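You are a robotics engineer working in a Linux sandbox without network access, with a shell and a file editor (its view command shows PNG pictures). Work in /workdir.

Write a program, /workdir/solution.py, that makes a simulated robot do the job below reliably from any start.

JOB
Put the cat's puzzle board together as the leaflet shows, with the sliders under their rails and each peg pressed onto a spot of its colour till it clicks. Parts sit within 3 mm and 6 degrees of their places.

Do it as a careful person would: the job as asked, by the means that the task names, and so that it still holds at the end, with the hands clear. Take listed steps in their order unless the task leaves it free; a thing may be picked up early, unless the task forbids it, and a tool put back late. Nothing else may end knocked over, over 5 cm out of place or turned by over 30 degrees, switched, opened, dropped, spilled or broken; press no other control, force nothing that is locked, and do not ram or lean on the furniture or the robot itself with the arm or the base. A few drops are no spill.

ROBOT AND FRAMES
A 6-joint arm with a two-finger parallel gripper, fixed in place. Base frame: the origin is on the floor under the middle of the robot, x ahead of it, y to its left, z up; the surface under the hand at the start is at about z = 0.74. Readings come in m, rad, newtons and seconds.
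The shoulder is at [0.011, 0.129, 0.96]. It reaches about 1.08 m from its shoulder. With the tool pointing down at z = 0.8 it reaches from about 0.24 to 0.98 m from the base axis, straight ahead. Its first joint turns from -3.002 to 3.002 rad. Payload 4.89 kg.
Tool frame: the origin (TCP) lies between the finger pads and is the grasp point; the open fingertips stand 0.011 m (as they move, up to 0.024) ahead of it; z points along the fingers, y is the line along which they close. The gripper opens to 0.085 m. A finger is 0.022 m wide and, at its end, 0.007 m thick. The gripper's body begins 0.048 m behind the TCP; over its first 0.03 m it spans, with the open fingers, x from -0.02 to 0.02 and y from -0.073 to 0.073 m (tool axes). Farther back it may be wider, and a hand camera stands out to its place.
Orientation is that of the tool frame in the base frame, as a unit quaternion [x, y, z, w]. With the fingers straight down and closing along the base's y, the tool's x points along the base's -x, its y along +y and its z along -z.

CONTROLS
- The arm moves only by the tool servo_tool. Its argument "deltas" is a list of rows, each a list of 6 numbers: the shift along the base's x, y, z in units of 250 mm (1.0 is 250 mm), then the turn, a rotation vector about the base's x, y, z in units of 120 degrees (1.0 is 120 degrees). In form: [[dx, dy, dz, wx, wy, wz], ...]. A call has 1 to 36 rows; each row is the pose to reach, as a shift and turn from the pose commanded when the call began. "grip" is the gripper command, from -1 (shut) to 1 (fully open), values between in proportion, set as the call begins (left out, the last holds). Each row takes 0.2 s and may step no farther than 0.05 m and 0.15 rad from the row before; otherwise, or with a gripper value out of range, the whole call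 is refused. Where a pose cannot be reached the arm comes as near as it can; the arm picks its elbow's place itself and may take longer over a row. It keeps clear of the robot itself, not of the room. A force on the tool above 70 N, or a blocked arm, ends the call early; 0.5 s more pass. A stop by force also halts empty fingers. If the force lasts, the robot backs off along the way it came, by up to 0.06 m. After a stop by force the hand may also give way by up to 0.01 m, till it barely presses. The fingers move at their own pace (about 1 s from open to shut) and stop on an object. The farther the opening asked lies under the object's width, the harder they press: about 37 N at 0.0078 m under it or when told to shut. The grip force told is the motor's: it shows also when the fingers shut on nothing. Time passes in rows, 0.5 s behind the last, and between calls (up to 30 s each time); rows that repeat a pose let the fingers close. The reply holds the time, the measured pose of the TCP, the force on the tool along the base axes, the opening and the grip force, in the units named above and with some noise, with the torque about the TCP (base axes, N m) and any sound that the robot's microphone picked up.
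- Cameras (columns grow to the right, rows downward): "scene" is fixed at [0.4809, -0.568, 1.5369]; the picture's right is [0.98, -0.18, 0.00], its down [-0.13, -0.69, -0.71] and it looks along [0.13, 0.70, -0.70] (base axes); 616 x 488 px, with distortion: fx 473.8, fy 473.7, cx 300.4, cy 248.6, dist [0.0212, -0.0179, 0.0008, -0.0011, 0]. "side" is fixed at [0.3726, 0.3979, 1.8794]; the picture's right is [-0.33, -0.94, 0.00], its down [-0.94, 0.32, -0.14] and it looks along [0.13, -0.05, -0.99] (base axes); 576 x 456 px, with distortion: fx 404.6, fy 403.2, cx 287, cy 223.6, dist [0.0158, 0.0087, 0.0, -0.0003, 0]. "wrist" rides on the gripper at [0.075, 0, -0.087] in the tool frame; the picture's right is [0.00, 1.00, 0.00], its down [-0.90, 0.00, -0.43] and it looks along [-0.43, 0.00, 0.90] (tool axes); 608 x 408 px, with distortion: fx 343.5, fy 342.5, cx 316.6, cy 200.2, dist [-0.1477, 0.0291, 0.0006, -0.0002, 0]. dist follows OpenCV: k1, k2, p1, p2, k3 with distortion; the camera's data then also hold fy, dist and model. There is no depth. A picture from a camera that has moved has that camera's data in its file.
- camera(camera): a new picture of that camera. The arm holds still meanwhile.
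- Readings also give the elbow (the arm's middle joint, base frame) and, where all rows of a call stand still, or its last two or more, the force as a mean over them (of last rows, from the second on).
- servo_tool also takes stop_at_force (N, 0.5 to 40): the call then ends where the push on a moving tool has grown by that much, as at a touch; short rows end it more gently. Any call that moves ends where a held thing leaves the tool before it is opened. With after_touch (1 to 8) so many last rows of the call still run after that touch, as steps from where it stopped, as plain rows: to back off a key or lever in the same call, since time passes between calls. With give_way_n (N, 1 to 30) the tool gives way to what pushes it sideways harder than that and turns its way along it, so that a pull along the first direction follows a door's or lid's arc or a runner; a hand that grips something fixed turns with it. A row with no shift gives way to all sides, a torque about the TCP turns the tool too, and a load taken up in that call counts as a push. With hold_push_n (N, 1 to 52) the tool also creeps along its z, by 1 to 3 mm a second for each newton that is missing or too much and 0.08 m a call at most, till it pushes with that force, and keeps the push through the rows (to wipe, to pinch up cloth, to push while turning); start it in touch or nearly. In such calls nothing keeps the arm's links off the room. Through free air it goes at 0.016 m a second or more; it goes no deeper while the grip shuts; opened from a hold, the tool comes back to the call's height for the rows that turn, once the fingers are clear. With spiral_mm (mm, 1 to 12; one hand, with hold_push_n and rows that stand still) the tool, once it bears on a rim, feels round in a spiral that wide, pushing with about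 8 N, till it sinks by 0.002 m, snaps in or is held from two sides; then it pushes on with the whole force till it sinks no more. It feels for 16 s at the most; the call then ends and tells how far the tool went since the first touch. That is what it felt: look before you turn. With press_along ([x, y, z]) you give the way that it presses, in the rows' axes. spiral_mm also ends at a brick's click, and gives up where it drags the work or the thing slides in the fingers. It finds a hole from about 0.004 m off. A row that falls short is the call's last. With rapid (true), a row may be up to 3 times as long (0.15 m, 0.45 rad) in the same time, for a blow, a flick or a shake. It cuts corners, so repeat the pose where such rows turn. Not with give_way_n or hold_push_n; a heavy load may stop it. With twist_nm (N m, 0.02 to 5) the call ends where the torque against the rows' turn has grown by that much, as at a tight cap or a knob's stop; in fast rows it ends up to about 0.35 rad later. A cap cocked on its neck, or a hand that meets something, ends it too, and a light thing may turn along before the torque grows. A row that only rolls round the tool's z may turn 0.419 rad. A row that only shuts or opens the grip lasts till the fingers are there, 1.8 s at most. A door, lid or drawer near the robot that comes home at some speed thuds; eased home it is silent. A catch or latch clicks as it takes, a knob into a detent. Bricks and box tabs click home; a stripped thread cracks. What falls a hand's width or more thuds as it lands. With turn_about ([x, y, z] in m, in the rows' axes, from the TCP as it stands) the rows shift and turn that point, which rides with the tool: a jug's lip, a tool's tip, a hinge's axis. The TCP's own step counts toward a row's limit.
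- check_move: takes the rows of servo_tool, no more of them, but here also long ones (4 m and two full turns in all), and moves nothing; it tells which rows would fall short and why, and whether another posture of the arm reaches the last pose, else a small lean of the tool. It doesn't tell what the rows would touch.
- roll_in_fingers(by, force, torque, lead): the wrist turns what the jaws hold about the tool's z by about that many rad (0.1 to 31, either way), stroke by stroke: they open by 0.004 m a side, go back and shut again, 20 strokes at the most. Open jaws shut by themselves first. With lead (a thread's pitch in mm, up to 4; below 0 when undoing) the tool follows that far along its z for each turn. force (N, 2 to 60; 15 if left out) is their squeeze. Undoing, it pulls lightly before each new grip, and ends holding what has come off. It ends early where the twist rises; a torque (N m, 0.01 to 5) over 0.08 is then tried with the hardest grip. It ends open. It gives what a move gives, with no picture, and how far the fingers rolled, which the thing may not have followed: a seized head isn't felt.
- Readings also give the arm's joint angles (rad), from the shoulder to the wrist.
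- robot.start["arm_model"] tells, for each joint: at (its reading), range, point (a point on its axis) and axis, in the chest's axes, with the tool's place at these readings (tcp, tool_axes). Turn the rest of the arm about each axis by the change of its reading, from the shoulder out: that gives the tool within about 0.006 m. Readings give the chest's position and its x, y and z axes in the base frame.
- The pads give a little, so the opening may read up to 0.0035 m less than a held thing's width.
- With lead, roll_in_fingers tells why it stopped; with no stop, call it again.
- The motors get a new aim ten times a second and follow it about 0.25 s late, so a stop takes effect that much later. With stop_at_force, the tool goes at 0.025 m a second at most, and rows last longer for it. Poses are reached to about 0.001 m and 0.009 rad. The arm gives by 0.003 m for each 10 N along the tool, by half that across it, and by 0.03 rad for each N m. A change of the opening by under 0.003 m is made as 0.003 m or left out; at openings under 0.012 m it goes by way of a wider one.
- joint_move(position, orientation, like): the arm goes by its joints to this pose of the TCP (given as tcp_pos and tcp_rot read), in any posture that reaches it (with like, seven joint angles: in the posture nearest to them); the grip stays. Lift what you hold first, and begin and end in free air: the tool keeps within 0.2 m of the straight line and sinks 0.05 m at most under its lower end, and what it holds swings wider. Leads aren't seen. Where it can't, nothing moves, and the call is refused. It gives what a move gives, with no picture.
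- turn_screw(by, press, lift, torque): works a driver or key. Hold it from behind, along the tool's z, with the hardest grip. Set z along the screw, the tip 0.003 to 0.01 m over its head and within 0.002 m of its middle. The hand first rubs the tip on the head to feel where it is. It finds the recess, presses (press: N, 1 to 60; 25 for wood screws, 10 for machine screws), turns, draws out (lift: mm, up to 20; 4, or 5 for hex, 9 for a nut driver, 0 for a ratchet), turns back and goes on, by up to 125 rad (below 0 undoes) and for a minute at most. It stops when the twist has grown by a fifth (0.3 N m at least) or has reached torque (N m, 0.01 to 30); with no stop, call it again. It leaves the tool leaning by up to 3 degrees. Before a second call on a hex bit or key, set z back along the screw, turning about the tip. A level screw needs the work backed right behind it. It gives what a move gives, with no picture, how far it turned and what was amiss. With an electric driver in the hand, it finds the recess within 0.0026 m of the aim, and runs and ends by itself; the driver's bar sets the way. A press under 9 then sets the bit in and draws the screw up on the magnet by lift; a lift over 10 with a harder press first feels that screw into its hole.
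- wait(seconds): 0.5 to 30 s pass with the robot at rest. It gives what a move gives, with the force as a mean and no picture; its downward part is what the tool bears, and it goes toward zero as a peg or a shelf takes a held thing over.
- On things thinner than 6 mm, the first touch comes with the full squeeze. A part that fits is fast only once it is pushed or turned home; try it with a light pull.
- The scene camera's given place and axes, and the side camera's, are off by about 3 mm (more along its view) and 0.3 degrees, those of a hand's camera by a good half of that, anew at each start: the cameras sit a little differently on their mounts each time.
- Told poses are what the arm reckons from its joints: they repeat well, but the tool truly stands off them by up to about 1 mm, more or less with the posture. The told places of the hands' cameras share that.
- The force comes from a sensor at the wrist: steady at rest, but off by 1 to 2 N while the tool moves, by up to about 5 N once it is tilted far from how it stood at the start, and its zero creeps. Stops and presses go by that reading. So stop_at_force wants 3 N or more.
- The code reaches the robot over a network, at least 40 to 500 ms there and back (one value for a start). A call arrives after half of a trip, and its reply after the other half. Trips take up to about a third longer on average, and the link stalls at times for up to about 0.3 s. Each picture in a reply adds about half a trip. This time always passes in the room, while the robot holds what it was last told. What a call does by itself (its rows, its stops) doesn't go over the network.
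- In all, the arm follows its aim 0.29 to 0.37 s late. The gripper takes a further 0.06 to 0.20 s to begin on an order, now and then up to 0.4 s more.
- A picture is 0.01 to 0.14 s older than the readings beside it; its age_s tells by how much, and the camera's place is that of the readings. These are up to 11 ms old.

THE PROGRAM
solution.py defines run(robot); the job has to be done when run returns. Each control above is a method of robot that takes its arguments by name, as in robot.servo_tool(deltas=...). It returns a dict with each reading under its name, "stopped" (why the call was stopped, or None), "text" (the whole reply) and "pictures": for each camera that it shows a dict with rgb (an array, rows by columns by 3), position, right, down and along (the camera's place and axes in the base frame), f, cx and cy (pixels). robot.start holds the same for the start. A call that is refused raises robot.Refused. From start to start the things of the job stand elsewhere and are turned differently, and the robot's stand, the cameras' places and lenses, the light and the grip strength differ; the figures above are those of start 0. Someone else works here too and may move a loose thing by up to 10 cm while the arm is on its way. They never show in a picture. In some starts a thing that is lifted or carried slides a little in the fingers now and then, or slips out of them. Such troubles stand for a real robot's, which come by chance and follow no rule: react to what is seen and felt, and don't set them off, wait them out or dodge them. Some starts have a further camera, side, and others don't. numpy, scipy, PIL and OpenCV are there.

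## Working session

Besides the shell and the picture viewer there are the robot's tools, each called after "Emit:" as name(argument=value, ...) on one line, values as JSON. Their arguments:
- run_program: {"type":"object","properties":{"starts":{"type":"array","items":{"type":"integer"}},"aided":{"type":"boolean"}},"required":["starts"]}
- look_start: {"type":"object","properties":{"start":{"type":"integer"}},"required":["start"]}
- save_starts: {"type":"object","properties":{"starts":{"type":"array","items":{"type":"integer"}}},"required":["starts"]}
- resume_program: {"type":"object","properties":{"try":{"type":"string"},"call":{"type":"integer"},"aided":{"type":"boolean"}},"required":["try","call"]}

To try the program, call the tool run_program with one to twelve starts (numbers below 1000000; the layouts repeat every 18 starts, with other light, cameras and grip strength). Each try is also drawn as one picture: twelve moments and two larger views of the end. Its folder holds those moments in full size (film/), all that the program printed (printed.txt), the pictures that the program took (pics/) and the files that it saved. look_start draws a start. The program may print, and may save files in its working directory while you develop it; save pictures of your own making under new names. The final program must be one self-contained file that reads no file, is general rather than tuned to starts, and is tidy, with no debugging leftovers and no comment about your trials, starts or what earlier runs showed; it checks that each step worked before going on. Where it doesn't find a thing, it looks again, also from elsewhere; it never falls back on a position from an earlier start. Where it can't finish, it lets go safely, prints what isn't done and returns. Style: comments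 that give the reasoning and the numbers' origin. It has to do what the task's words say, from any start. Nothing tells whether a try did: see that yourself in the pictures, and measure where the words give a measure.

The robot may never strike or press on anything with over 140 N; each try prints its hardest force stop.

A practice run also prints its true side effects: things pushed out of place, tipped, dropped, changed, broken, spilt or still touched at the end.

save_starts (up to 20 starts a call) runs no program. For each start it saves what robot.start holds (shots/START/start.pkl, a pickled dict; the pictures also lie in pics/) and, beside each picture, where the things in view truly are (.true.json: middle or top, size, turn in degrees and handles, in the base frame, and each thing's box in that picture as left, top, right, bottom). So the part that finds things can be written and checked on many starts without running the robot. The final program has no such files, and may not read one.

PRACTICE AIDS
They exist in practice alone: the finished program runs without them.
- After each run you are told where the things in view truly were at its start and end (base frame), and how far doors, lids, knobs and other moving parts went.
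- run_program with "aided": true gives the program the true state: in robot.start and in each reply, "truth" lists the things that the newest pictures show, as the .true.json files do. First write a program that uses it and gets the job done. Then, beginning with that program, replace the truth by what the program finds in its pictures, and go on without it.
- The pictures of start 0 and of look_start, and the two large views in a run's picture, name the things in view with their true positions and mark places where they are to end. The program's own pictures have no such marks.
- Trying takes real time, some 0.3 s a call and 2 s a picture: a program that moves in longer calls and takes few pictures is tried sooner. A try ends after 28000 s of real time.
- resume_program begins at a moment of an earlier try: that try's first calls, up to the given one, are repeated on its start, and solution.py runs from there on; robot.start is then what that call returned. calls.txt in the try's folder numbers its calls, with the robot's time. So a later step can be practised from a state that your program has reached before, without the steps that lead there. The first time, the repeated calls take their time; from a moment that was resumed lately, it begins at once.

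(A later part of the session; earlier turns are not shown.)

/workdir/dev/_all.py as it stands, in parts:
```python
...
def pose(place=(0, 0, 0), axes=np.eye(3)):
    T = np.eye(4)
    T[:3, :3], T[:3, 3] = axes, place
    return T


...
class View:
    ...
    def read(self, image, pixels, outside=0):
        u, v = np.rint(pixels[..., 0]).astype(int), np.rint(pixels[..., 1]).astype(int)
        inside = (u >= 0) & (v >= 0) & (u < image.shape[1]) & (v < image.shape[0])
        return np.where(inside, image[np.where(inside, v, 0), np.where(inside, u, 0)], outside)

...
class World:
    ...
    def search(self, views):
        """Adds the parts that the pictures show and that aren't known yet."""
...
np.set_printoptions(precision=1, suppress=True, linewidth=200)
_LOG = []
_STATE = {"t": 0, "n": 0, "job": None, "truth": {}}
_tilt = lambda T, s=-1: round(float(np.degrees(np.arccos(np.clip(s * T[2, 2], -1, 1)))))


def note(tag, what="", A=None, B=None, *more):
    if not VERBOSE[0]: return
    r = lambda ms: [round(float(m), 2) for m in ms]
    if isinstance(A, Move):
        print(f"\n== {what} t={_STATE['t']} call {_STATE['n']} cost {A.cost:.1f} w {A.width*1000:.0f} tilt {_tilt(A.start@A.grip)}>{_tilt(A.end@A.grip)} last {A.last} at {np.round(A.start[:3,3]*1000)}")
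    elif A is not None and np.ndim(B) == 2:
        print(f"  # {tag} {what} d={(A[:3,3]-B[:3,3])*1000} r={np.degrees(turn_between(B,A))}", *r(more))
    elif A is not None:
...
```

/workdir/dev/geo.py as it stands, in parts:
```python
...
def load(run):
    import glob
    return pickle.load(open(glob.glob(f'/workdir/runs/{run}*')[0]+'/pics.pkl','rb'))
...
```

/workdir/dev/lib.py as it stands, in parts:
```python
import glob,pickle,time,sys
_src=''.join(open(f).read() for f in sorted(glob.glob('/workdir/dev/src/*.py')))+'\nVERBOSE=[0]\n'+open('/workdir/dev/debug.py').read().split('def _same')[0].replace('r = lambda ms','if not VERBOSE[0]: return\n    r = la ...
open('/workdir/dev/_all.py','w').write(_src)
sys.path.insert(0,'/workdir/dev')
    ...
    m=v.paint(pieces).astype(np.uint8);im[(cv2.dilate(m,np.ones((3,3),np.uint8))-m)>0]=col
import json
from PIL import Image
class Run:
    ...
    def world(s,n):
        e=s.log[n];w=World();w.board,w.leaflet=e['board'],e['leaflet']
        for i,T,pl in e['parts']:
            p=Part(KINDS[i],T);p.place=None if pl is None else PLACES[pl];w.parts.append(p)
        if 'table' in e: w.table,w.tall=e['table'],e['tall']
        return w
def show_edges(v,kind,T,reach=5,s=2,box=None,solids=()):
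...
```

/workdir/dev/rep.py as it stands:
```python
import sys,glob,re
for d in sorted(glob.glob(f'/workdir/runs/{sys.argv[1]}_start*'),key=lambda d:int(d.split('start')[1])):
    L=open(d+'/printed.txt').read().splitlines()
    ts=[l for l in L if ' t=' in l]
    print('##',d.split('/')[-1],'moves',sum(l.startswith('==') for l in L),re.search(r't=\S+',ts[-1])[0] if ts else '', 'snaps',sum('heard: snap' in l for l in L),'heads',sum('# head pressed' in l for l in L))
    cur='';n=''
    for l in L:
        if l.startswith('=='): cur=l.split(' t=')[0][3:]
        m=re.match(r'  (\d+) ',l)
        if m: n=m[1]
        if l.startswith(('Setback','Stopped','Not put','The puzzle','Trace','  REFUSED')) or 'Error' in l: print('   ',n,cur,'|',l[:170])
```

```bash
cd /workdir/dev; python - <<'E'
s=open('debug.py').read()
s=s.replace('_LOG = []\n','''_LOG = []
_print = print


def print(*a, **k):
    if str(a[0]).startswith(("Stopped", "Not put", "The puzzle")):
        _print(*a, **k)
    with open("trace.txt", "a") as f:
        _print(*a, **k, file=f)


''')
open('debug.py','w').write(s)
s=open('lib.py').read()
s=s.replace("open('/workdir/dev/_all.py','w').write(_src)","open('/workdir/dev/_all.py','w').write(_src.replace('def print(','def _unused('))")
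s=s.replace("        if 'table' in e: w.table,w.tall=e['table'],e['tall']\n","        if os.path.exists(s.dir+'/maps.pkl'): w.table,w.tall=[np.unpackbits(m)[:w.table.size].reshape(w.table.shape)>0 for m in pickle.load(open(s.dir+'/maps.pkl','rb'))]\n        if e.get('held_i') is not None: w.held=w.parts[e['held_i']]\n")
s=s.replace("import json\n","import json,os\n")
open('lib.py','w').write(s)
s=open('rep.py').read()
s=s.replace("L=open(d+'/printed.txt').read().splitlines()","L=[l for f in ('/trace.txt','/printed.txt') if os.path.exists(d+f) for l in open(d+f).read().splitlines()]").replace("import sys,","import os,sys,")
s=s.replace("""print('   ',n,cur,'|',l[:170])""","""
            if (cur,l)!=last: print('   ',n,cur,'|',l[:150].replace('Setback: ',''))
            last=(cur,l)""").replace("cur='';n=''","cur='';n='';last=None")
open('rep.py','w').write(s)
E
python rep.py 008 | cut -c1-140
```

```text
## 008_start0 moves 36 t=2178.7 snaps 6 heads 1
    66 yellow slider | the yellow slider doesn't sit in its place
    382 orange peg | stopped in row 8: the held thing left the tool; the commanded pose is now the measured one
    579 cup | the cup doesn't sit in its place
    618 cup | the cup doesn't find its way in
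    650 cup | no orange peg can be found
    699 cup | the cup doesn't sit in its place
    739 cup | the cup doesn't find its way in
    759 cup | stopped in row 7: the held thing left the tool; the commanded pose is now the measured one
    799 cup | the cup doesn't find its way in
    831 cup | no orange peg can be found
    869 cup | the arm doesn't get to its pose
    901 cup | no orange peg can be found
    939 cup | the arm doesn't get to its pose
    965 cup | stopped in row 10: the held thing left the tool; the commanded pose is now the measured one
    991 cup | no cup can be found
    1039 cup | the cup doesn't sit in its place
    1039 cup | Stopped: the cup doesn't sit in its place
    1040 cup | Not put in: cup, cup, cover, cover
## 008_start1 moves 37 t=1288.0 snaps 6 heads 0
    40 red slider | the red slider doesn't sit in its place
    73 yellow slider | the jaws didn't get the yellow slider
    101 yellow slider | the yellow slider doesn't sit in its place
    146 blue slider | the blue slider doesn't sit in its place
    406 orange peg | stopped in row 8: the held thing left the tool; the commanded pose is now the measured one
    524 upright | the upright doesn't find its way in
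    753 cover | The puzzle is put together.
## 008_start3 moves 31 t=1313.0 snaps 6 heads 0
    374 orange peg | no orange peg can be found
    641 cover | The puzzle is put together.
## 008_start4 moves 12 t=713.5 snaps 2 heads 0
    89 blue slider | the blue slider doesn't sit in its place
    106 blue slider | the board is no longer where it was
    107 blue slider | stopped in row 4: the held thing left the tool; the commanded pose is now the measured one
    255 teal peg | no teal peg can be got at
    325 teal peg | Stopped: no teal peg can be got at
    326 teal peg | Not put in: teal peg, orange peg, orange peg, orange peg, upright, upright, upright, purple drum, green drum, cup, cup, c
## 008_start7 moves 32 t=1031.7 snaps 6 heads 0
    391 orange peg | stopped in row 10: the held thing left the tool; the commanded pose is now the measured one
    624 cover | The puzzle is put together.
## 008_start8 moves 28 t=938.3 snaps 5 heads 0
    144 teal peg | the board is no longer where it was
    339 orange peg | the board is no longer where it was
    479 orange peg | Stopped: the board is no longer where it was
    480 orange peg | Not put in: orange peg, upright, upright, upright, purple drum, green drum, cup, cup, cover, cover
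## 008_start9 moves 31 t=1048.5 snaps 6 heads 0
    77 yellow slider | the yellow slider doesn't sit in its place
    612 cover | The puzzle is put together.
## 008_start11 moves 20 t=921.1 snaps 2 heads 1
    207 teal peg | the arm doesn't get to its pose
    224 teal peg | the board is no longer where it was
    491 teal peg | Stopped: the board is no longer where it was
    492 teal peg | Not put in: teal peg, teal peg, orange peg, orange peg, orange peg, upright, upright, upright, purple drum, green drum, c
## 008_start14 moves 135 t=3447.4 snaps 6 heads 0
    401 upright | the upright meets nothing at its place
    418 upright | the upright is no longer where it was
    493 cup | no upright can be got at
    920 cup | stopped in row 2: the held thing left the tool; the commanded pose is now the measured one
    2150 cup | no upright can be got at
    2178 cup | Not put in: upright, purple drum, green drum, cup, cup, cover, cover
## 008_start15 moves 35 t=1362.9 snaps 6 heads 0
    89 yellow slider | the yellow slider doesn't sit in its place
    528 upright | the upright doesn't find its way in
    552 upright | stopped in row 5: the held thing left the tool; the commanded pose is now the measured one
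    742 cover | The puzzle is put together.
```

```bash
cd /workdir/runs; for s in 0 1 3 4 7 8 9 11 14 15; do echo "## $s"; awk '/^  [0-9]+ /{n=$1} /TRUE held/{print n, $0}' 008_start$s/printed.txt | python3 -c "
import sys,re
tot=0
for l in sys.stdin:
    m=re.search(r'^(\d+) .*held (.*) d=\[(.*?)\] in tool \[(.*?)\] tilt (\d+) for (\d+)',l);tot+=1
    d=[float(x) for x in m[4].split()]
    if max(map(abs,d))>1.9 or abs(int(m[5])-int(m[6]))>2:
        if max(map(abs,d))<40 and int(m[1])<900: print('  ',m[1],m[2],'w',m[3],'tool',m[4],'tilt',m[5],m[6])
print('  of',tot)
"; done
```

```text
## 0
   568 cup w -0.5  0.5 -7.1 tool 0.2 0.7 7.1 tilt 0 0
   622 cup w  0.1 -0.9 19.7 tool   0.9  -0.2 -19.7 tilt 0 0
   624 cup w -1.3  0.1 20.2 tool   1.3   0.1 -20.2 tilt 0 0
   626 cup w -0.6  1.9 20.4 tool   1.9  -0.4 -20.4 tilt 0 0
   628 cup w -0.1  1.5 20.2 tool   1.5   0.  -20.2 tilt 0 0
   630 cup w -0.9  0.7 20.2 tool   0.9   0.7 -20.2 tilt 0 0
   632 cup w -0.3 -0.3 20.  tool   0.3   0.3 -20.  tilt 0 0
   635 cup w -1.3  0.1 20.  tool   1.3   0.1 -20.  tilt 0 0
   637 cup w -1.   0.3 20.4 tool   1.    0.3 -20.4 tilt 0 0
   639 cup w -1.1  0.  20.  tool   1.1   0.  -20.  tilt 1 0
   641 cup w -1.2  0.1 20.1 tool   1.2   0.1 -20.1 tilt 0 0
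   643 cup w -1.7  0.2 20.7 tool   1.7   0.2 -20.7 tilt 0 0
   645 cup w -1.   0.9 20.6 tool   1.    0.9 -20.6 tilt 0 0
   647 cup w -1.2  0.2 20.1 tool   1.2  -0.1 -20.1 tilt 0 0
   686 cup w -1.8  0.5  7.4 tool  1.5  1.  -7.4 tilt 6 0
   735 cup w -2.1 -0.5 -0.3 tool 2.2 0.3 0.3 tilt 5 0
   743 cup w -0.5 -1.4  8.4 tool  1.5  0.4 -8.4 tilt 0 0
   745 cup w -1.8  0.4  8.5 tool  1.8  0.4 -8.5 tilt 0 0
   747 cup w -0.5  2.1  9.3 tool  2.2 -0.3 -9.3 tilt 0 0
   749 cup w -0.8  1.9  8.4 tool  2.  -0.6 -8.4 tilt 0 0
   751 cup w -1.7 -0.1  8.7 tool  1.7 -0.1 -8.7 tilt 0 0
   753 cup w -0.6 -1.4  8.9 tool  1.5  0.5 -8.9 tilt 0 0
   756 cup w -1.7  1.   8.4 tool  1.7  1.  -8.4 tilt 0 0
   758 cup w -2.1  0.7  8.4 tool  2.1  0.7 -8.4 tilt 0 0
   803 cup w -0.1  0.1  9.7 tool -0.1  0.1 -9.7 tilt 0 0
   805 cup w -0.5  0.4  9.6 tool  0.5  0.4 -9.6 tilt 0 0
   807 cup w  0.2 -0.   9.7 tool -0.1  0.2 -9.7 tilt 1 0
   809 cup w -0.7  0.6  9.6 tool  0.6 -0.7 -9.6 tilt 0 0
   811 cup w -0.1  0.1  9.8 tool  0.1  0.1 -9.8 tilt 0 0
   813 cup w -0.   0.4  9.8 tool -0.4  0.  -9.8 tilt 0 0
   816 cup w 0.2 0.7 9.4 tool -0.2  0.7 -9.4 tilt 0 0
   818 cup w -0.3 -0.1  9.3 tool  0.3 -0.1 -9.3 tilt 1 0
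   820 cup w -0.1  0.2  9.7 tool  0.1  0.2 -9.7 tilt 1 0
   822 cup w 0.2 0.1 9.5 tool -0.2  0.1 -9.5 tilt 0 0
   824 cup w 0.3 0.  9.5 tool -0.3 -0.  -9.5 tilt 0 0
   826 cup w 0.4 0.9 9.9 tool -0.4  0.9 -9.9 tilt 0 0
   828 cup w 0.1 0.1 9.3 tool -0.1  0.1 -9.3 tilt 0 0
   896 cup w -0.2  0.3 -6.  tool 0.2 0.3 6.  tilt 0 0
   898 cup w  0.4  1.  -5.9 tool -0.1  1.1  5.9 tilt 0 0
  of 92
## 1
   219 teal peg w  0.8 -0.4 -2.  tool 1.  0.1 2.  tilt 1 0
   521 upright w  -0.2   0.1 -18.7 tool  0.2  0.1 18.7 tilt 2 0
   528 upright w   0.4   0.3 -18.  tool  0.3  0.4 18.  tilt 0 0
   530 upright w   1.    0.2 -18.  tool -1.   0.2 18.  tilt 0 0
   532 upright w   0.6   0.9 -18.1 tool -0.9 -0.5 18.1 tilt 1 0
   534 upright w   0.3   0.2 -17.8 tool -0.3  0.2 17.8 tilt 1 0
   568 upright w -0.7  1.  -5.7 tool 0.8 1.  5.7 tilt 0 0
   610 purple drum w  0.2  0.9 -1.5 tool -1.4 -0.2  1.2 tilt 60 120
   624 purple drum w  0.5  0.  -0.4 tool -0.1 -0.5  0.4 tilt 60 0
   644 green drum w  0.8  0.8 -0.1 tool -0.7  0.8  0.3 tilt 0 120
  of 37
## 3
  of 31
## 4
   106 blue slider w -2.9  0.9 -7.1 tool 2.7 1.2 7.1 tilt 9 0
  of 11
## 7
   431 upright w -0.6 -0.2 -6.2 tool  0.6 -0.2  6.2 tilt 0 0
   494 purple drum w -0.5  0.2  0.1 tool  0.4  0.2 -0.2 tilt 0 120
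   528 green drum w -0.1 -0.2  1.1 tool -0.2 -0.1 -1.1 tilt 5 0
  of 31
## 8
  of 25
## 9
  of 30
## 11
  of 24
## 14
   286 orange peg w -0.3 -0.4 -2.1 tool 0.5 0.  2.1 tilt 0 0
  of 135
## 15
   525 upright w   0.   -0.6 -17.7 tool -0.1 -0.6 17.7 tilt 1 0
   532 upright w   0.   -0.2 -17.1 tool -0.2 -0.  17.1 tilt 0 0
   534 upright w  -0.6  -0.2 -16.8 tool  0.6 -0.2 16.8 tilt 0 0
   536 upright w   0.1  -1.1 -16.9 tool  1.1 -0.2 16.9 tilt 0 0
   539 upright w  -0.1   0.4 -17.4 tool  0.4  0.2 17.4 tilt 0 0
  of 37
```

```bash
cd /workdir/dev; cat > tr.py <<'E'
import sys,re,os,glob
d=glob.glob(f'/workdir/runs/{sys.argv[1]}')[0];a,b=int(sys.argv[2]),int(sys.argv[3]);n=0
f=d+'/trace.txt' if os.path.exists(d+'/trace.txt') else d+'/printed.txt'
for l in open(f).read().splitlines():
    m=re.match(r'  (\d+) ',l)
    if m: n=int(m[1])
    if a<=n<=b and l.strip() and '# share' not in l:
        l=re.sub(r'mean force: \[.*?\]','',l);l=re.sub(r'; the commanded pose.*','',l);l=l.replace('the force on the tool changed by as much as was asked','FORCE').replace('it sank and bears again, or is held from two sides','SANK').replace('stopped in row','row').replace('the tool went since the first touch','went').replace("'stop_at_force'",'saf').replace("'",'')
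        l=re.sub(r'\s+',' ',l)
        if len(sys.argv)>4 and (not re.search(sys.argv[4],l)): continue
        print(l[:220] if m or len(sys.argv)<=4 else f'({n}) '+l[:200])
E
python tr.py 008_start0 557 622
```

```text
 557 t=1148.6 rows 15 {grip: 1.0} p=[694.7 177.2 904.5] F=[-0.1, -0.2, -1.2] o=85.2/0.0 
 558 picture
 # board d=[-0.8 -0.5 0. ] r=[ 0. 0. -0.1] 0.93 215.0
 # judge green drum d=[-1.1 -0.5 0.8] r=[ 3.4 1. -0.2] 0.72 2.01
== cup t=1148.6 call 558 cost 0.1 w 46 tilt 0>0 last True at [591. 363. 740.]
 559 t=1152.7 rows 9 {grip: 1.0} p=[590.9 363.4 854.1] F=[0.4, -0.5, -0.3] o=85.2/0.0 
 560 picture
 # board d=[1. 0.4 0. ] r=[0. 0. 0.2] 1.0 168.0
 # pick cup d=[-0.7 -0.7 0. ] r=[ 0. -0. -0.]
 561 t=1154.9 rows 1 {grip: 0.32} p=[591. 363.1 854.2] F=[0.4, -0.4, -0.4] o=55.9/0.0 
 562 t=1156.3 rows 2 p=[589.3 362.2 800.9] F=[-0.2, -0.1, -0.6] o=55.9/0.1 
 563 t=1158.0 rows 4 {saf: 7} p=[589.9 362.2 783.8] F=[0.7, -0.6, -1.1] o=55.9/0.0 
 564 t=1159.8 rows 1 {grip: -0.01} p=[589.9 362.2 784. ] F=[0.7, -0.8, -0.8] o=45.1/16.4 
 565 t=1161.6 rows 1 p=[589.9 362.2 808. ] F=[0.0, -0.1, -1.1] o=45.1/18.1 
 566 t=1163.4 rows 4 p=[682.3 386.5 853.2] F=[-0.5, 0.1, -1.0] o=45.1/17.8 
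 567 t=1164.7 rows 2 p=[682.3 386.4 838.1] F=[0.2, 0.2, -0.8] o=45.1/17.8 
 568 picture
 # TRUE held cup d=[-0.5 0.5 -7.1] in tool [0.2 0.7 7.1] tilt 0 for 0
 # in hand cup d=[ -4.2 -0.1 -10.8] r=[ -0.2 -16.5 0. ] 0.19
 # board d=[-4.2 -0.2 0. ] r=[ 0. 0. -0.1] 0.69 120.0
 569 t=1166.5 rows 1 p=[678. 387.2 822.2] F=[0.1, 0.5, -1.1] o=45.1/17.5 
 570 t=1168.2 rows 9 {saf: 6} p=[678.1 386.9 814.5] F=[0.2, 0.0, -0.8] o=45.1/16.9 row 4: FORCE
 # touch d=[-0.1 0. 23.5] r=[ 0. -0. -0.]
 571 t=1179.5 rows 10 {hold_push_n: 10, spiral_mm: 3} p=[682.4 389.4 797.9] F=[0.4, -0.2, 0.5] o=44.9/17.0 | went: [0.0039, 0.0022, -0.0151] | row 10: SANK
 # pushed d=[4.2 2.5 6.9] r=[-0.9 -1. 0.9]
 572 t=1181.0 rows 1 {grip: 0.34} p=[682.5 389.4 797.9] F=[0.3, -0.5, 0.2] o=57.1/0.1 
 573 t=1182.4 rows 2 p=[682.3 389.4 823.1] F=[-0.1, -0.6, -1.3] o=57.1/0.1 
 574 t=1183.8 rows 2 p=[683. 389.1 861.2] F=[-0.1, -0.2, -1.1] o=57.1/0.0 
 575 t=1185.7 rows 5 {grip: 1.0} p=[678.8 384.3 873.2] F=[0.0, 0.0, -0.9] o=85.2/0.0 
 576 t=1187.1 rows 2 p=[678.9 384.2 855.6] F=[0.6, 0.0, -0.4] o=85.2/0.1 
 577 picture
 578 t=1191.6 rows 15 {grip: 1.0} p=[678.8 394.6 856.5] F=[-0.6, -0.5, -0.4] o=85.2/0.0 
 579 picture
 # board d=[2.6 0.4 0. ] r=[ 0. 0. -0.3] 0.67 249.0
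 # judge cup d=[-0.2 -8.3 -5.2] r=[-16.8 -0.6 0. ] 0.52 6.76
Setback: the cup doesnt sit in its place
 580 t=1194.2 rows 5 p=[678.8 394.5 940.1] F=[-0.4, 0.5, -0.5] o=85.2/0.1 
 581 t=1196.6 rows 7 {grip: 1.0} p=[673. 457.1 941.5] F=[0.3, -0.2, -1.4] o=85.2/0.0 
 582 picture
 583 t=1200.7 rows 13 {grip: 1.0} p=[616.2 394.4 942.5] F=[0.1, 0.4, -1.1] o=85.2/0.0 
 584 picture
 585 t=1205.1 rows 14 {grip: 1.0} p=[673.2 331.9 941.7] F=[-0.2, -0.5, -0.9] o=85.2/0.1 
 586 picture
 # board d=[ 1.3 -0.3 0. ] r=[0. 0. 0.2] 0.85 616.0
 # judge cup d=[-0.2 -0.7 -5.1] r=[-1.1 -0.9 -0. ] 0.56 5.13
 # judge upright d=[-0.3 -0.2 0.3] r=[-0.2 0.2 0. ] 0.88 0.36
 # judge purple drum d=[-1.4 -4.1 1.1] r=[-12.4 1.3 -0.3] 0.85 1.12
 # judge orange peg d=[-0.2 0.3 2.4] r=[ 1.6 2.3 -0. ] 0.8 2.56
 # judge teal peg d=[-0.2 -0.1 1.1] r=[-1.5 0.3 -0. ] 0.95 1.13
 # judge teal peg d=[ 0.2 -0.7 1.5] r=[-2.9 1.1 -0. ] 0.84 1.56
 # judge stop pin d=[ 0.3 -0.6 0.1] r=[-0.3 -0.8 0. ] 0.59 0.48
 # judge blue slider d=[-0.7 1.3 1.8] r=[-0.5 0.6 -0.5] 0.94 2.34
 # board d=[-0. 0. 0.] r=[ 0. 0. -0.] 0.86 650.0
 587 t=1208.3 rows 5 {grip: 1.0} p=[747.8 212. 941.9] F=[0.0, 0.3, -1.1] o=85.2/0.1 
 588 picture
 589 t=1212.7 rows 14 {grip: 1.0} p=[690.8 275.7 942.1] F=[0.6, -1.0, -0.9] o=85.2/0.1 
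 590 picture
 591 t=1216.8 rows 13 {grip: 1.0} p=[747.8 338.2 941.7] F=[-0.1, -0.5, -1.2] o=85.2/0.0 
 592 picture
 # board d=[-0.7 -0.1 0. ] r=[ 0. 0. -0.3] 0.72 578.0
 # judge cup d=[ 7.7 2.9 -6.9] r=[ 5.6 -13.6 -0. ] 0.54 8.35
 # judge upright d=[-0.8 -0.3 -0.5] r=[0.2 0.3 0.1] 0.74 0.89
 # judge green drum d=[-0.8 -1.9 -0.3] r=[ 1.1 -0.3 0.1] 0.76 2.49
 # judge purple drum d=[-1.6 13.5 6.4] r=[49.4 -0.3 -0.1] 0.84 1.99
 # judge orange peg d=[-0.4 -0.6 1.9] r=[1.4 2.2 0. ] 0.77 2.36
 # judge orange peg d=[ 0.2 -1.8 0.8] r=[-0.6 0.3 0. ] 0.88 1.72
 # judge teal peg d=[-0.1 -0.4 -0.2] r=[ 0.1 0.4 -0. ] 0.92 0.46
 # judge teal peg d=[ 0.2 -1. 0.5] r=[-0.6 -0.2 0. ] 0.79 0.93
 # judge teal peg d=[ 0.3 -1.6 0.8] r=[-1.2 -0.1 0. ] 0.74 1.47
 # judge stop pin d=[ 0. -1.7 -0.5] r=[-1.2 -0.1 0. ] 0.65 1.37
 # judge blue slider d=[-1. -0.4 0.8] r=[-0.3 -3.4 0.7] 0.95 1.94
 # judge red slider d=[ 0.3 -0.6 1. ] r=[ 0. -0.2 -0.4] 0.94 1.18
 # judge yellow slider d=[-0.5 -0.4 1. ] r=[ 0.9 -2.2 -0. ] 0.95 1.53
 # judge orange peg d=[-0.5 -1.1 1.8] r=[0.9 1.6 0. ] 0.74 2.41
 # board d=[-0. -0. 0.] r=[ 0. 0. -0.] 0.72 580.0
 # new stop pin at [438.6 206.8 749. ] tilt 90 0.42 0.93 1.0
 593 t=1220.8 rows 7 p=[ 748.2 338.3 1080.6] F=[0.3, -0.4, -0.9] o=85.2/0.1 
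 594 t=1225.5 rows 19 {grip: 1.0} p=[ 583.7 604.9 1080.1] F=[0.3, -0.4, -0.6] o=85.2/0.1 
 595 picture
 596 t=1229.2 rows 10 {grip: 1.0} p=[ 583.5 274.6 1079.9] F=[0.5, 0.4, -1.2] o=85.2/0.0 
 597 picture
 598 t=1232.7 rows 10 {grip: 1.0} p=[ 583.5 -55.3 1079.8] F=[-0.2, -0.3, -0.8] o=85.2/0.0 
 599 picture
 600 t=1235.6 rows 7 {grip: 1.0} p=[ 784.1 -54.6 1079.8] F=[0.2, -0.2, -0.9] o=85.2/0.1 
 601 picture
 602 t=1239.2 rows 10 {grip: 1.0} p=[ 784.4 275.4 1079.9] F=[0.3, -1.1, -1.1] o=85.2/0.1 
 603 picture
 604 t=1243.2 rows 8 {grip: 1.0} p=[ 705.9 538.2 1080.2] F=[0.3, -0.4, -0.3] o=85.2/0.1 
 605 picture
 # board d=[0.9 0.2 0. ] r=[0. 0. 0.3] 0.85 949.0
 # judge cup d=[-1.3 -0.1 -7.6] r=[0.1 2.7 0. ] 0.59 7.59
 # judge green drum d=[-2.5 -0.3 -1.4] r=[ 2.8 1. -0.3] 0.86 2.93
 # judge purple drum d=[-1.5 -3.5 -0.5] r=[-9.6 0. -0.4] 0.81 1.68
 # board d=[-0. -0. 0.] r=[0. 0. 0.] 0.85 971.0
 # new upright at [1166.5 -190.4 746.9] tilt 90 0.26 0.54 1.0
 # new upright at [ 973.6 -347.8 756.8] tilt 91 0.77 0.97 0.0
 # new cover at [1113.6 -243.5 779.6] tilt 155 0.53 0.52 1.0
 # new cup at [1164.4 -47.9 763. ] tilt 90 0.32 0.69 1.0
 # new stop pin at [1163.5 -14.1 749. ] tilt 90 0.56 0.66 1.0
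== cup t=1243.2 call 605 cost 0.1 w 46 tilt 0>0 last True at [512. 659. 740.]
 606 t=1250.6 rows 10 {grip: 1.0} p=[512. 659.3 854.2] F=[0.2, 0.0, -0.7] o=85.2/0.1 
 607 picture
 # board d=[0. 0. 0.] r=[0. 0. 0.] 0.0 0.0
 # pick cup d=[ 0.2 -0.6 -0. ] r=[ 0. -0. -0.]
 608 t=1253.0 rows 1 {grip: 0.32} p=[511.9 659.3 854.1] F=[0.1, -0.2, -0.8] o=56.4/0.1 
 609 t=1254.4 rows 2 p=[511.6 658.3 802.1] F=[0.2, 0.3, -0.8] o=56.4/0.1 
 610 t=1256.1 rows 4 {saf: 7} p=[511.7 658.4 783.4] F=[-0.4, -0.1, -0.5] o=56.4/0.1 
 611 t=1257.7 rows 1 {grip: -0.01} p=[511.7 658.4 783.7] F=[-0.4, -0.2, -0.6] o=46.1/17.2 
 612 t=1258.9 rows 1 p=[511.7 658.2 801.7] F=[0.4, 0.0, -0.9] o=46.1/18.4 
 613 t=1261.9 rows 10 p=[682.2 386.9 837.9] F=[0.2, 0.3, -1.5] o=46.1/18.4 
 614 picture
 # TRUE held cup d=[-1.2 0.1 -0.2] in tool [1.1 0.5 0.2] tilt 0 for 0
 # in hand cup d=[ 5.6 0.5 -2. ] r=[-2.3 4. 0. ] 0.28
 # board d=[-3.9 -0.3 0. ] r=[ 0. 0. -0.] 0.74 120.0
 # new cup at [938.5 208.3 763. ] tilt 90 0.25 0.1 0.0
 615 t=1263.7 rows 1 p=[679. 386.8 826.2] F=[1.6, -0.9, 7.3] o=46.1/18.1 
 616 t=1264.9 rows 1 p=[678.9 387.3 824.3] F=[0.6, -1.1, 13.8] o=46.1/18.3 
 617 t=1267.0 rows 9 {saf: 6} p=[679. 387.4 806.7] F=[0.6, -1.2, 2.3] o=46.1/18.2 row 6: FORCE
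 # touch d=[ 0.4 0.5 16. ] r=[0. 0. 0.]
 618 t=1284.5 rows 10 {hold_push_n: 10, spiral_mm: 3} p=[675.8 387.8 806.2] F=[1.7, -2.5, 6.0] o=46.1/17.9 | went: [-0.0029, 0.0003, 0.0]
 # pushed d=[-2.8 0.9 15.5] r=[0. 0. 0.]
Setback: the cup doesnt find its way in
 619 t=1286.5 rows 5 p=[674.5 388.1 902.9] F=[0.6, -0.4, -1.3] o=46.1/17.9 
 620 t=1287.7 rows 1 p=[675.7 388.1 906.2] F=[0.4, 0.1, -1.2] o=46.1/18.0 
 621 t=1290.8 rows 11 p=[670.9 324.9 942. ] F=[0.6, 0.0, -1.1] o=46.1/17.7 
 622 picture
 # TRUE held cup d=[ 0.1 -0.9 19.7] in tool [ 0.9 -0.2 -19.7] tilt 0 for 0
```

```bash
cd /workdir/dev; ls; ls src; wc -l src/*.py debug.py; cat build.sh; cat debug.py; ls /workdir /workdir/tries 2>/dev/null | head -50
```

```text
_all.py
board.pkl
build.sh
colours.py
debug.py
fitboard.py
geo.py
lib.py
ls_truth.py
rect.py
rep.py
shapes_fit.py
src
src_007
t0.py
t1.py
t2.py
t3.py
tr.py
v
world10.pkl
world12.pkl
world13.pkl
world14.pkl
world16.pkl
world17.pkl
world2.pkl
world4.pkl
world5.pkl
world6.pkl
world7.pkl
world9.pkl
x1.py
x2.py
x3.py
x4.py
xlib.py
a_geometry.py
b_shapes.py
c_vision.py
d_world.py
e_arm.py
f_plan.py
g_job.py
   79 src/a_geometry.py
  255 src/b_shapes.py
  280 src/c_vision.py
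  293 src/d_world.py
  167 src/e_arm.py
  162 src/f_plan.py
  325 src/g_job.py
   88 debug.py
 1649 total
#!/bin/sh
cd /workdir/dev
if [ "$1" = final ]; then cat src/*.py | grep -v '^ *note(' > ../solution.py; else cat src/*.py debug.py > ../solution.py; fi
python -c "import ast;ast.parse(open('/workdir/solution.py').read())" && wc -l ../solution.py


# ======== development only ========
import pickle as _pk
np.set_printoptions(precision=1, suppress=True, linewidth=200)
_LOG = []
_print = print


def print(*a, **k):
    if str(a[0]).startswith(("Stopped", "Not put", "The puzzle")):
        _print(*a, **k)
    with open("trace.txt", "a") as f:
        _print(*a, **k, file=f)


_STATE = {"t": 0, "n": 0, "job": None, "truth": {}}
_tilt = lambda T, s=-1: round(float(np.degrees(np.arccos(np.clip(s * T[2, 2], -1, 1)))))


def note(tag, what="", A=None, B=None, *more):
    r = lambda ms: [round(float(m), 2) for m in ms]
    if isinstance(A, Move):
        print(f"\n== {what} t={_STATE['t']} call {_STATE['n']} cost {A.cost:.1f} w {A.width*1000:.0f} tilt {_tilt(A.start@A.grip)}>{_tilt(A.end@A.grip)} last {A.last} at {np.round(A.start[:3,3]*1000)}")
    elif A is not None and np.ndim(B) == 2:
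        print(f"  # {tag} {what} d={(A[:3,3]-B[:3,3])*1000} r={np.degrees(turn_between(B,A))}", *r(more))
    elif A is not None:
        print(f"  # {tag} {what} at {A[:3,3]*1000} tilt {_tilt(A,1)}", *r((B,) + more))
    else:
        print("  #", tag, what)


def _same(kind, t):
    return all(x in t["name"] for x in kind.name.split()) and not (kind is CUP and "cover" in t["name"])


class _Spy:
    def __init__(s, r):
        s.r, s.start, s.Refused = r, r.start, r.Refused

    def __getattr__(s, name):
        f = getattr(s.r, name)

        def call(**k):
            try:
                r = f(**k)
            except s.r.Refused as e:
                print("  REFUSED", e)
                raise
            _STATE["n"] += 1
            j = _STATE["job"]
            if name == "camera":
                w = j.world
                _LOG.append(dict(n=_STATE["n"], cam=k["camera"], opening=j.arm.opening, truth=r.get("truth"), board=w.board, mount=j.camera.mount,
                                 leaflet=w.leaflet, parts=[(KINDS.index(p.kind), p.pose, PLACES.index(p.place) if p.place else None) for p in w.parts],
                                 held=(KINDS.index(w.held.kind), j.hold) if w.held else None, held_i=w.parts.index(w.held) if w.held else None))
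                _pk.dump(_LOG, open("log.pkl", "wb"))
                _pk.dump((np.packbits(w.table), np.packbits(w.tall)), open("maps.pkl", "wb"))
                print(f"  {_STATE['n']} picture")
                if w.held and r.get("truth"):
                    T = j.arm.pose @ j.hold
                    c = apply(T, w.held.kind.middle)
                    ts = [t for t in r["truth"] if _same(w.held.kind, t)]
                    if ts:
                        t = min(ts, key=lambda t: np.linalg.norm(c - t["centre"]))
                        print(f"  # TRUE held {w.held.kind.name} d={(t['centre']-c)*1000} in tool {(t['centre']-c)@j.arm.pose[:3,:3]*1000} tilt {t['tilt']} for {_tilt(T,1)}")
            else:
                _STATE["t"] = r["time"]
                known = ("time", "tcp_", "ft_force", "wrist_torque", "opening", "finger_force", "joint", "elbow", "chest", "truth")
                extra = " | ".join(l for l in r["text"].splitlines() if not l.startswith(known))[:330]
                if "heard" in extra and "keys" not in _STATE:
                    _STATE["keys"] = 1
                    print("  KEYS", list(r), r.get("heard"))
                o = {a: (round(b, 2) if isinstance(b, float) else b) for a, b in k.items() if a not in ("deltas", "press_along")}
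                print(f"  {_STATE['n']} t={r['time']} rows {len(k.get('deltas', []))} {o or ''} p={np.array(r['tcp_pos'])*1000} F={r['ft_force']} o={r['opening']*1000:.1f}/{r['finger_force']} {extra}")
            return r
        return call


_init = Job.__init__


def _spy_init(self, robot):
    _STATE["job"] = self
    _init(self, _Spy(robot))


Job.__init__ = _spy_init
/workdir:
dev
pics
runs
shots
solution.py
start0
```

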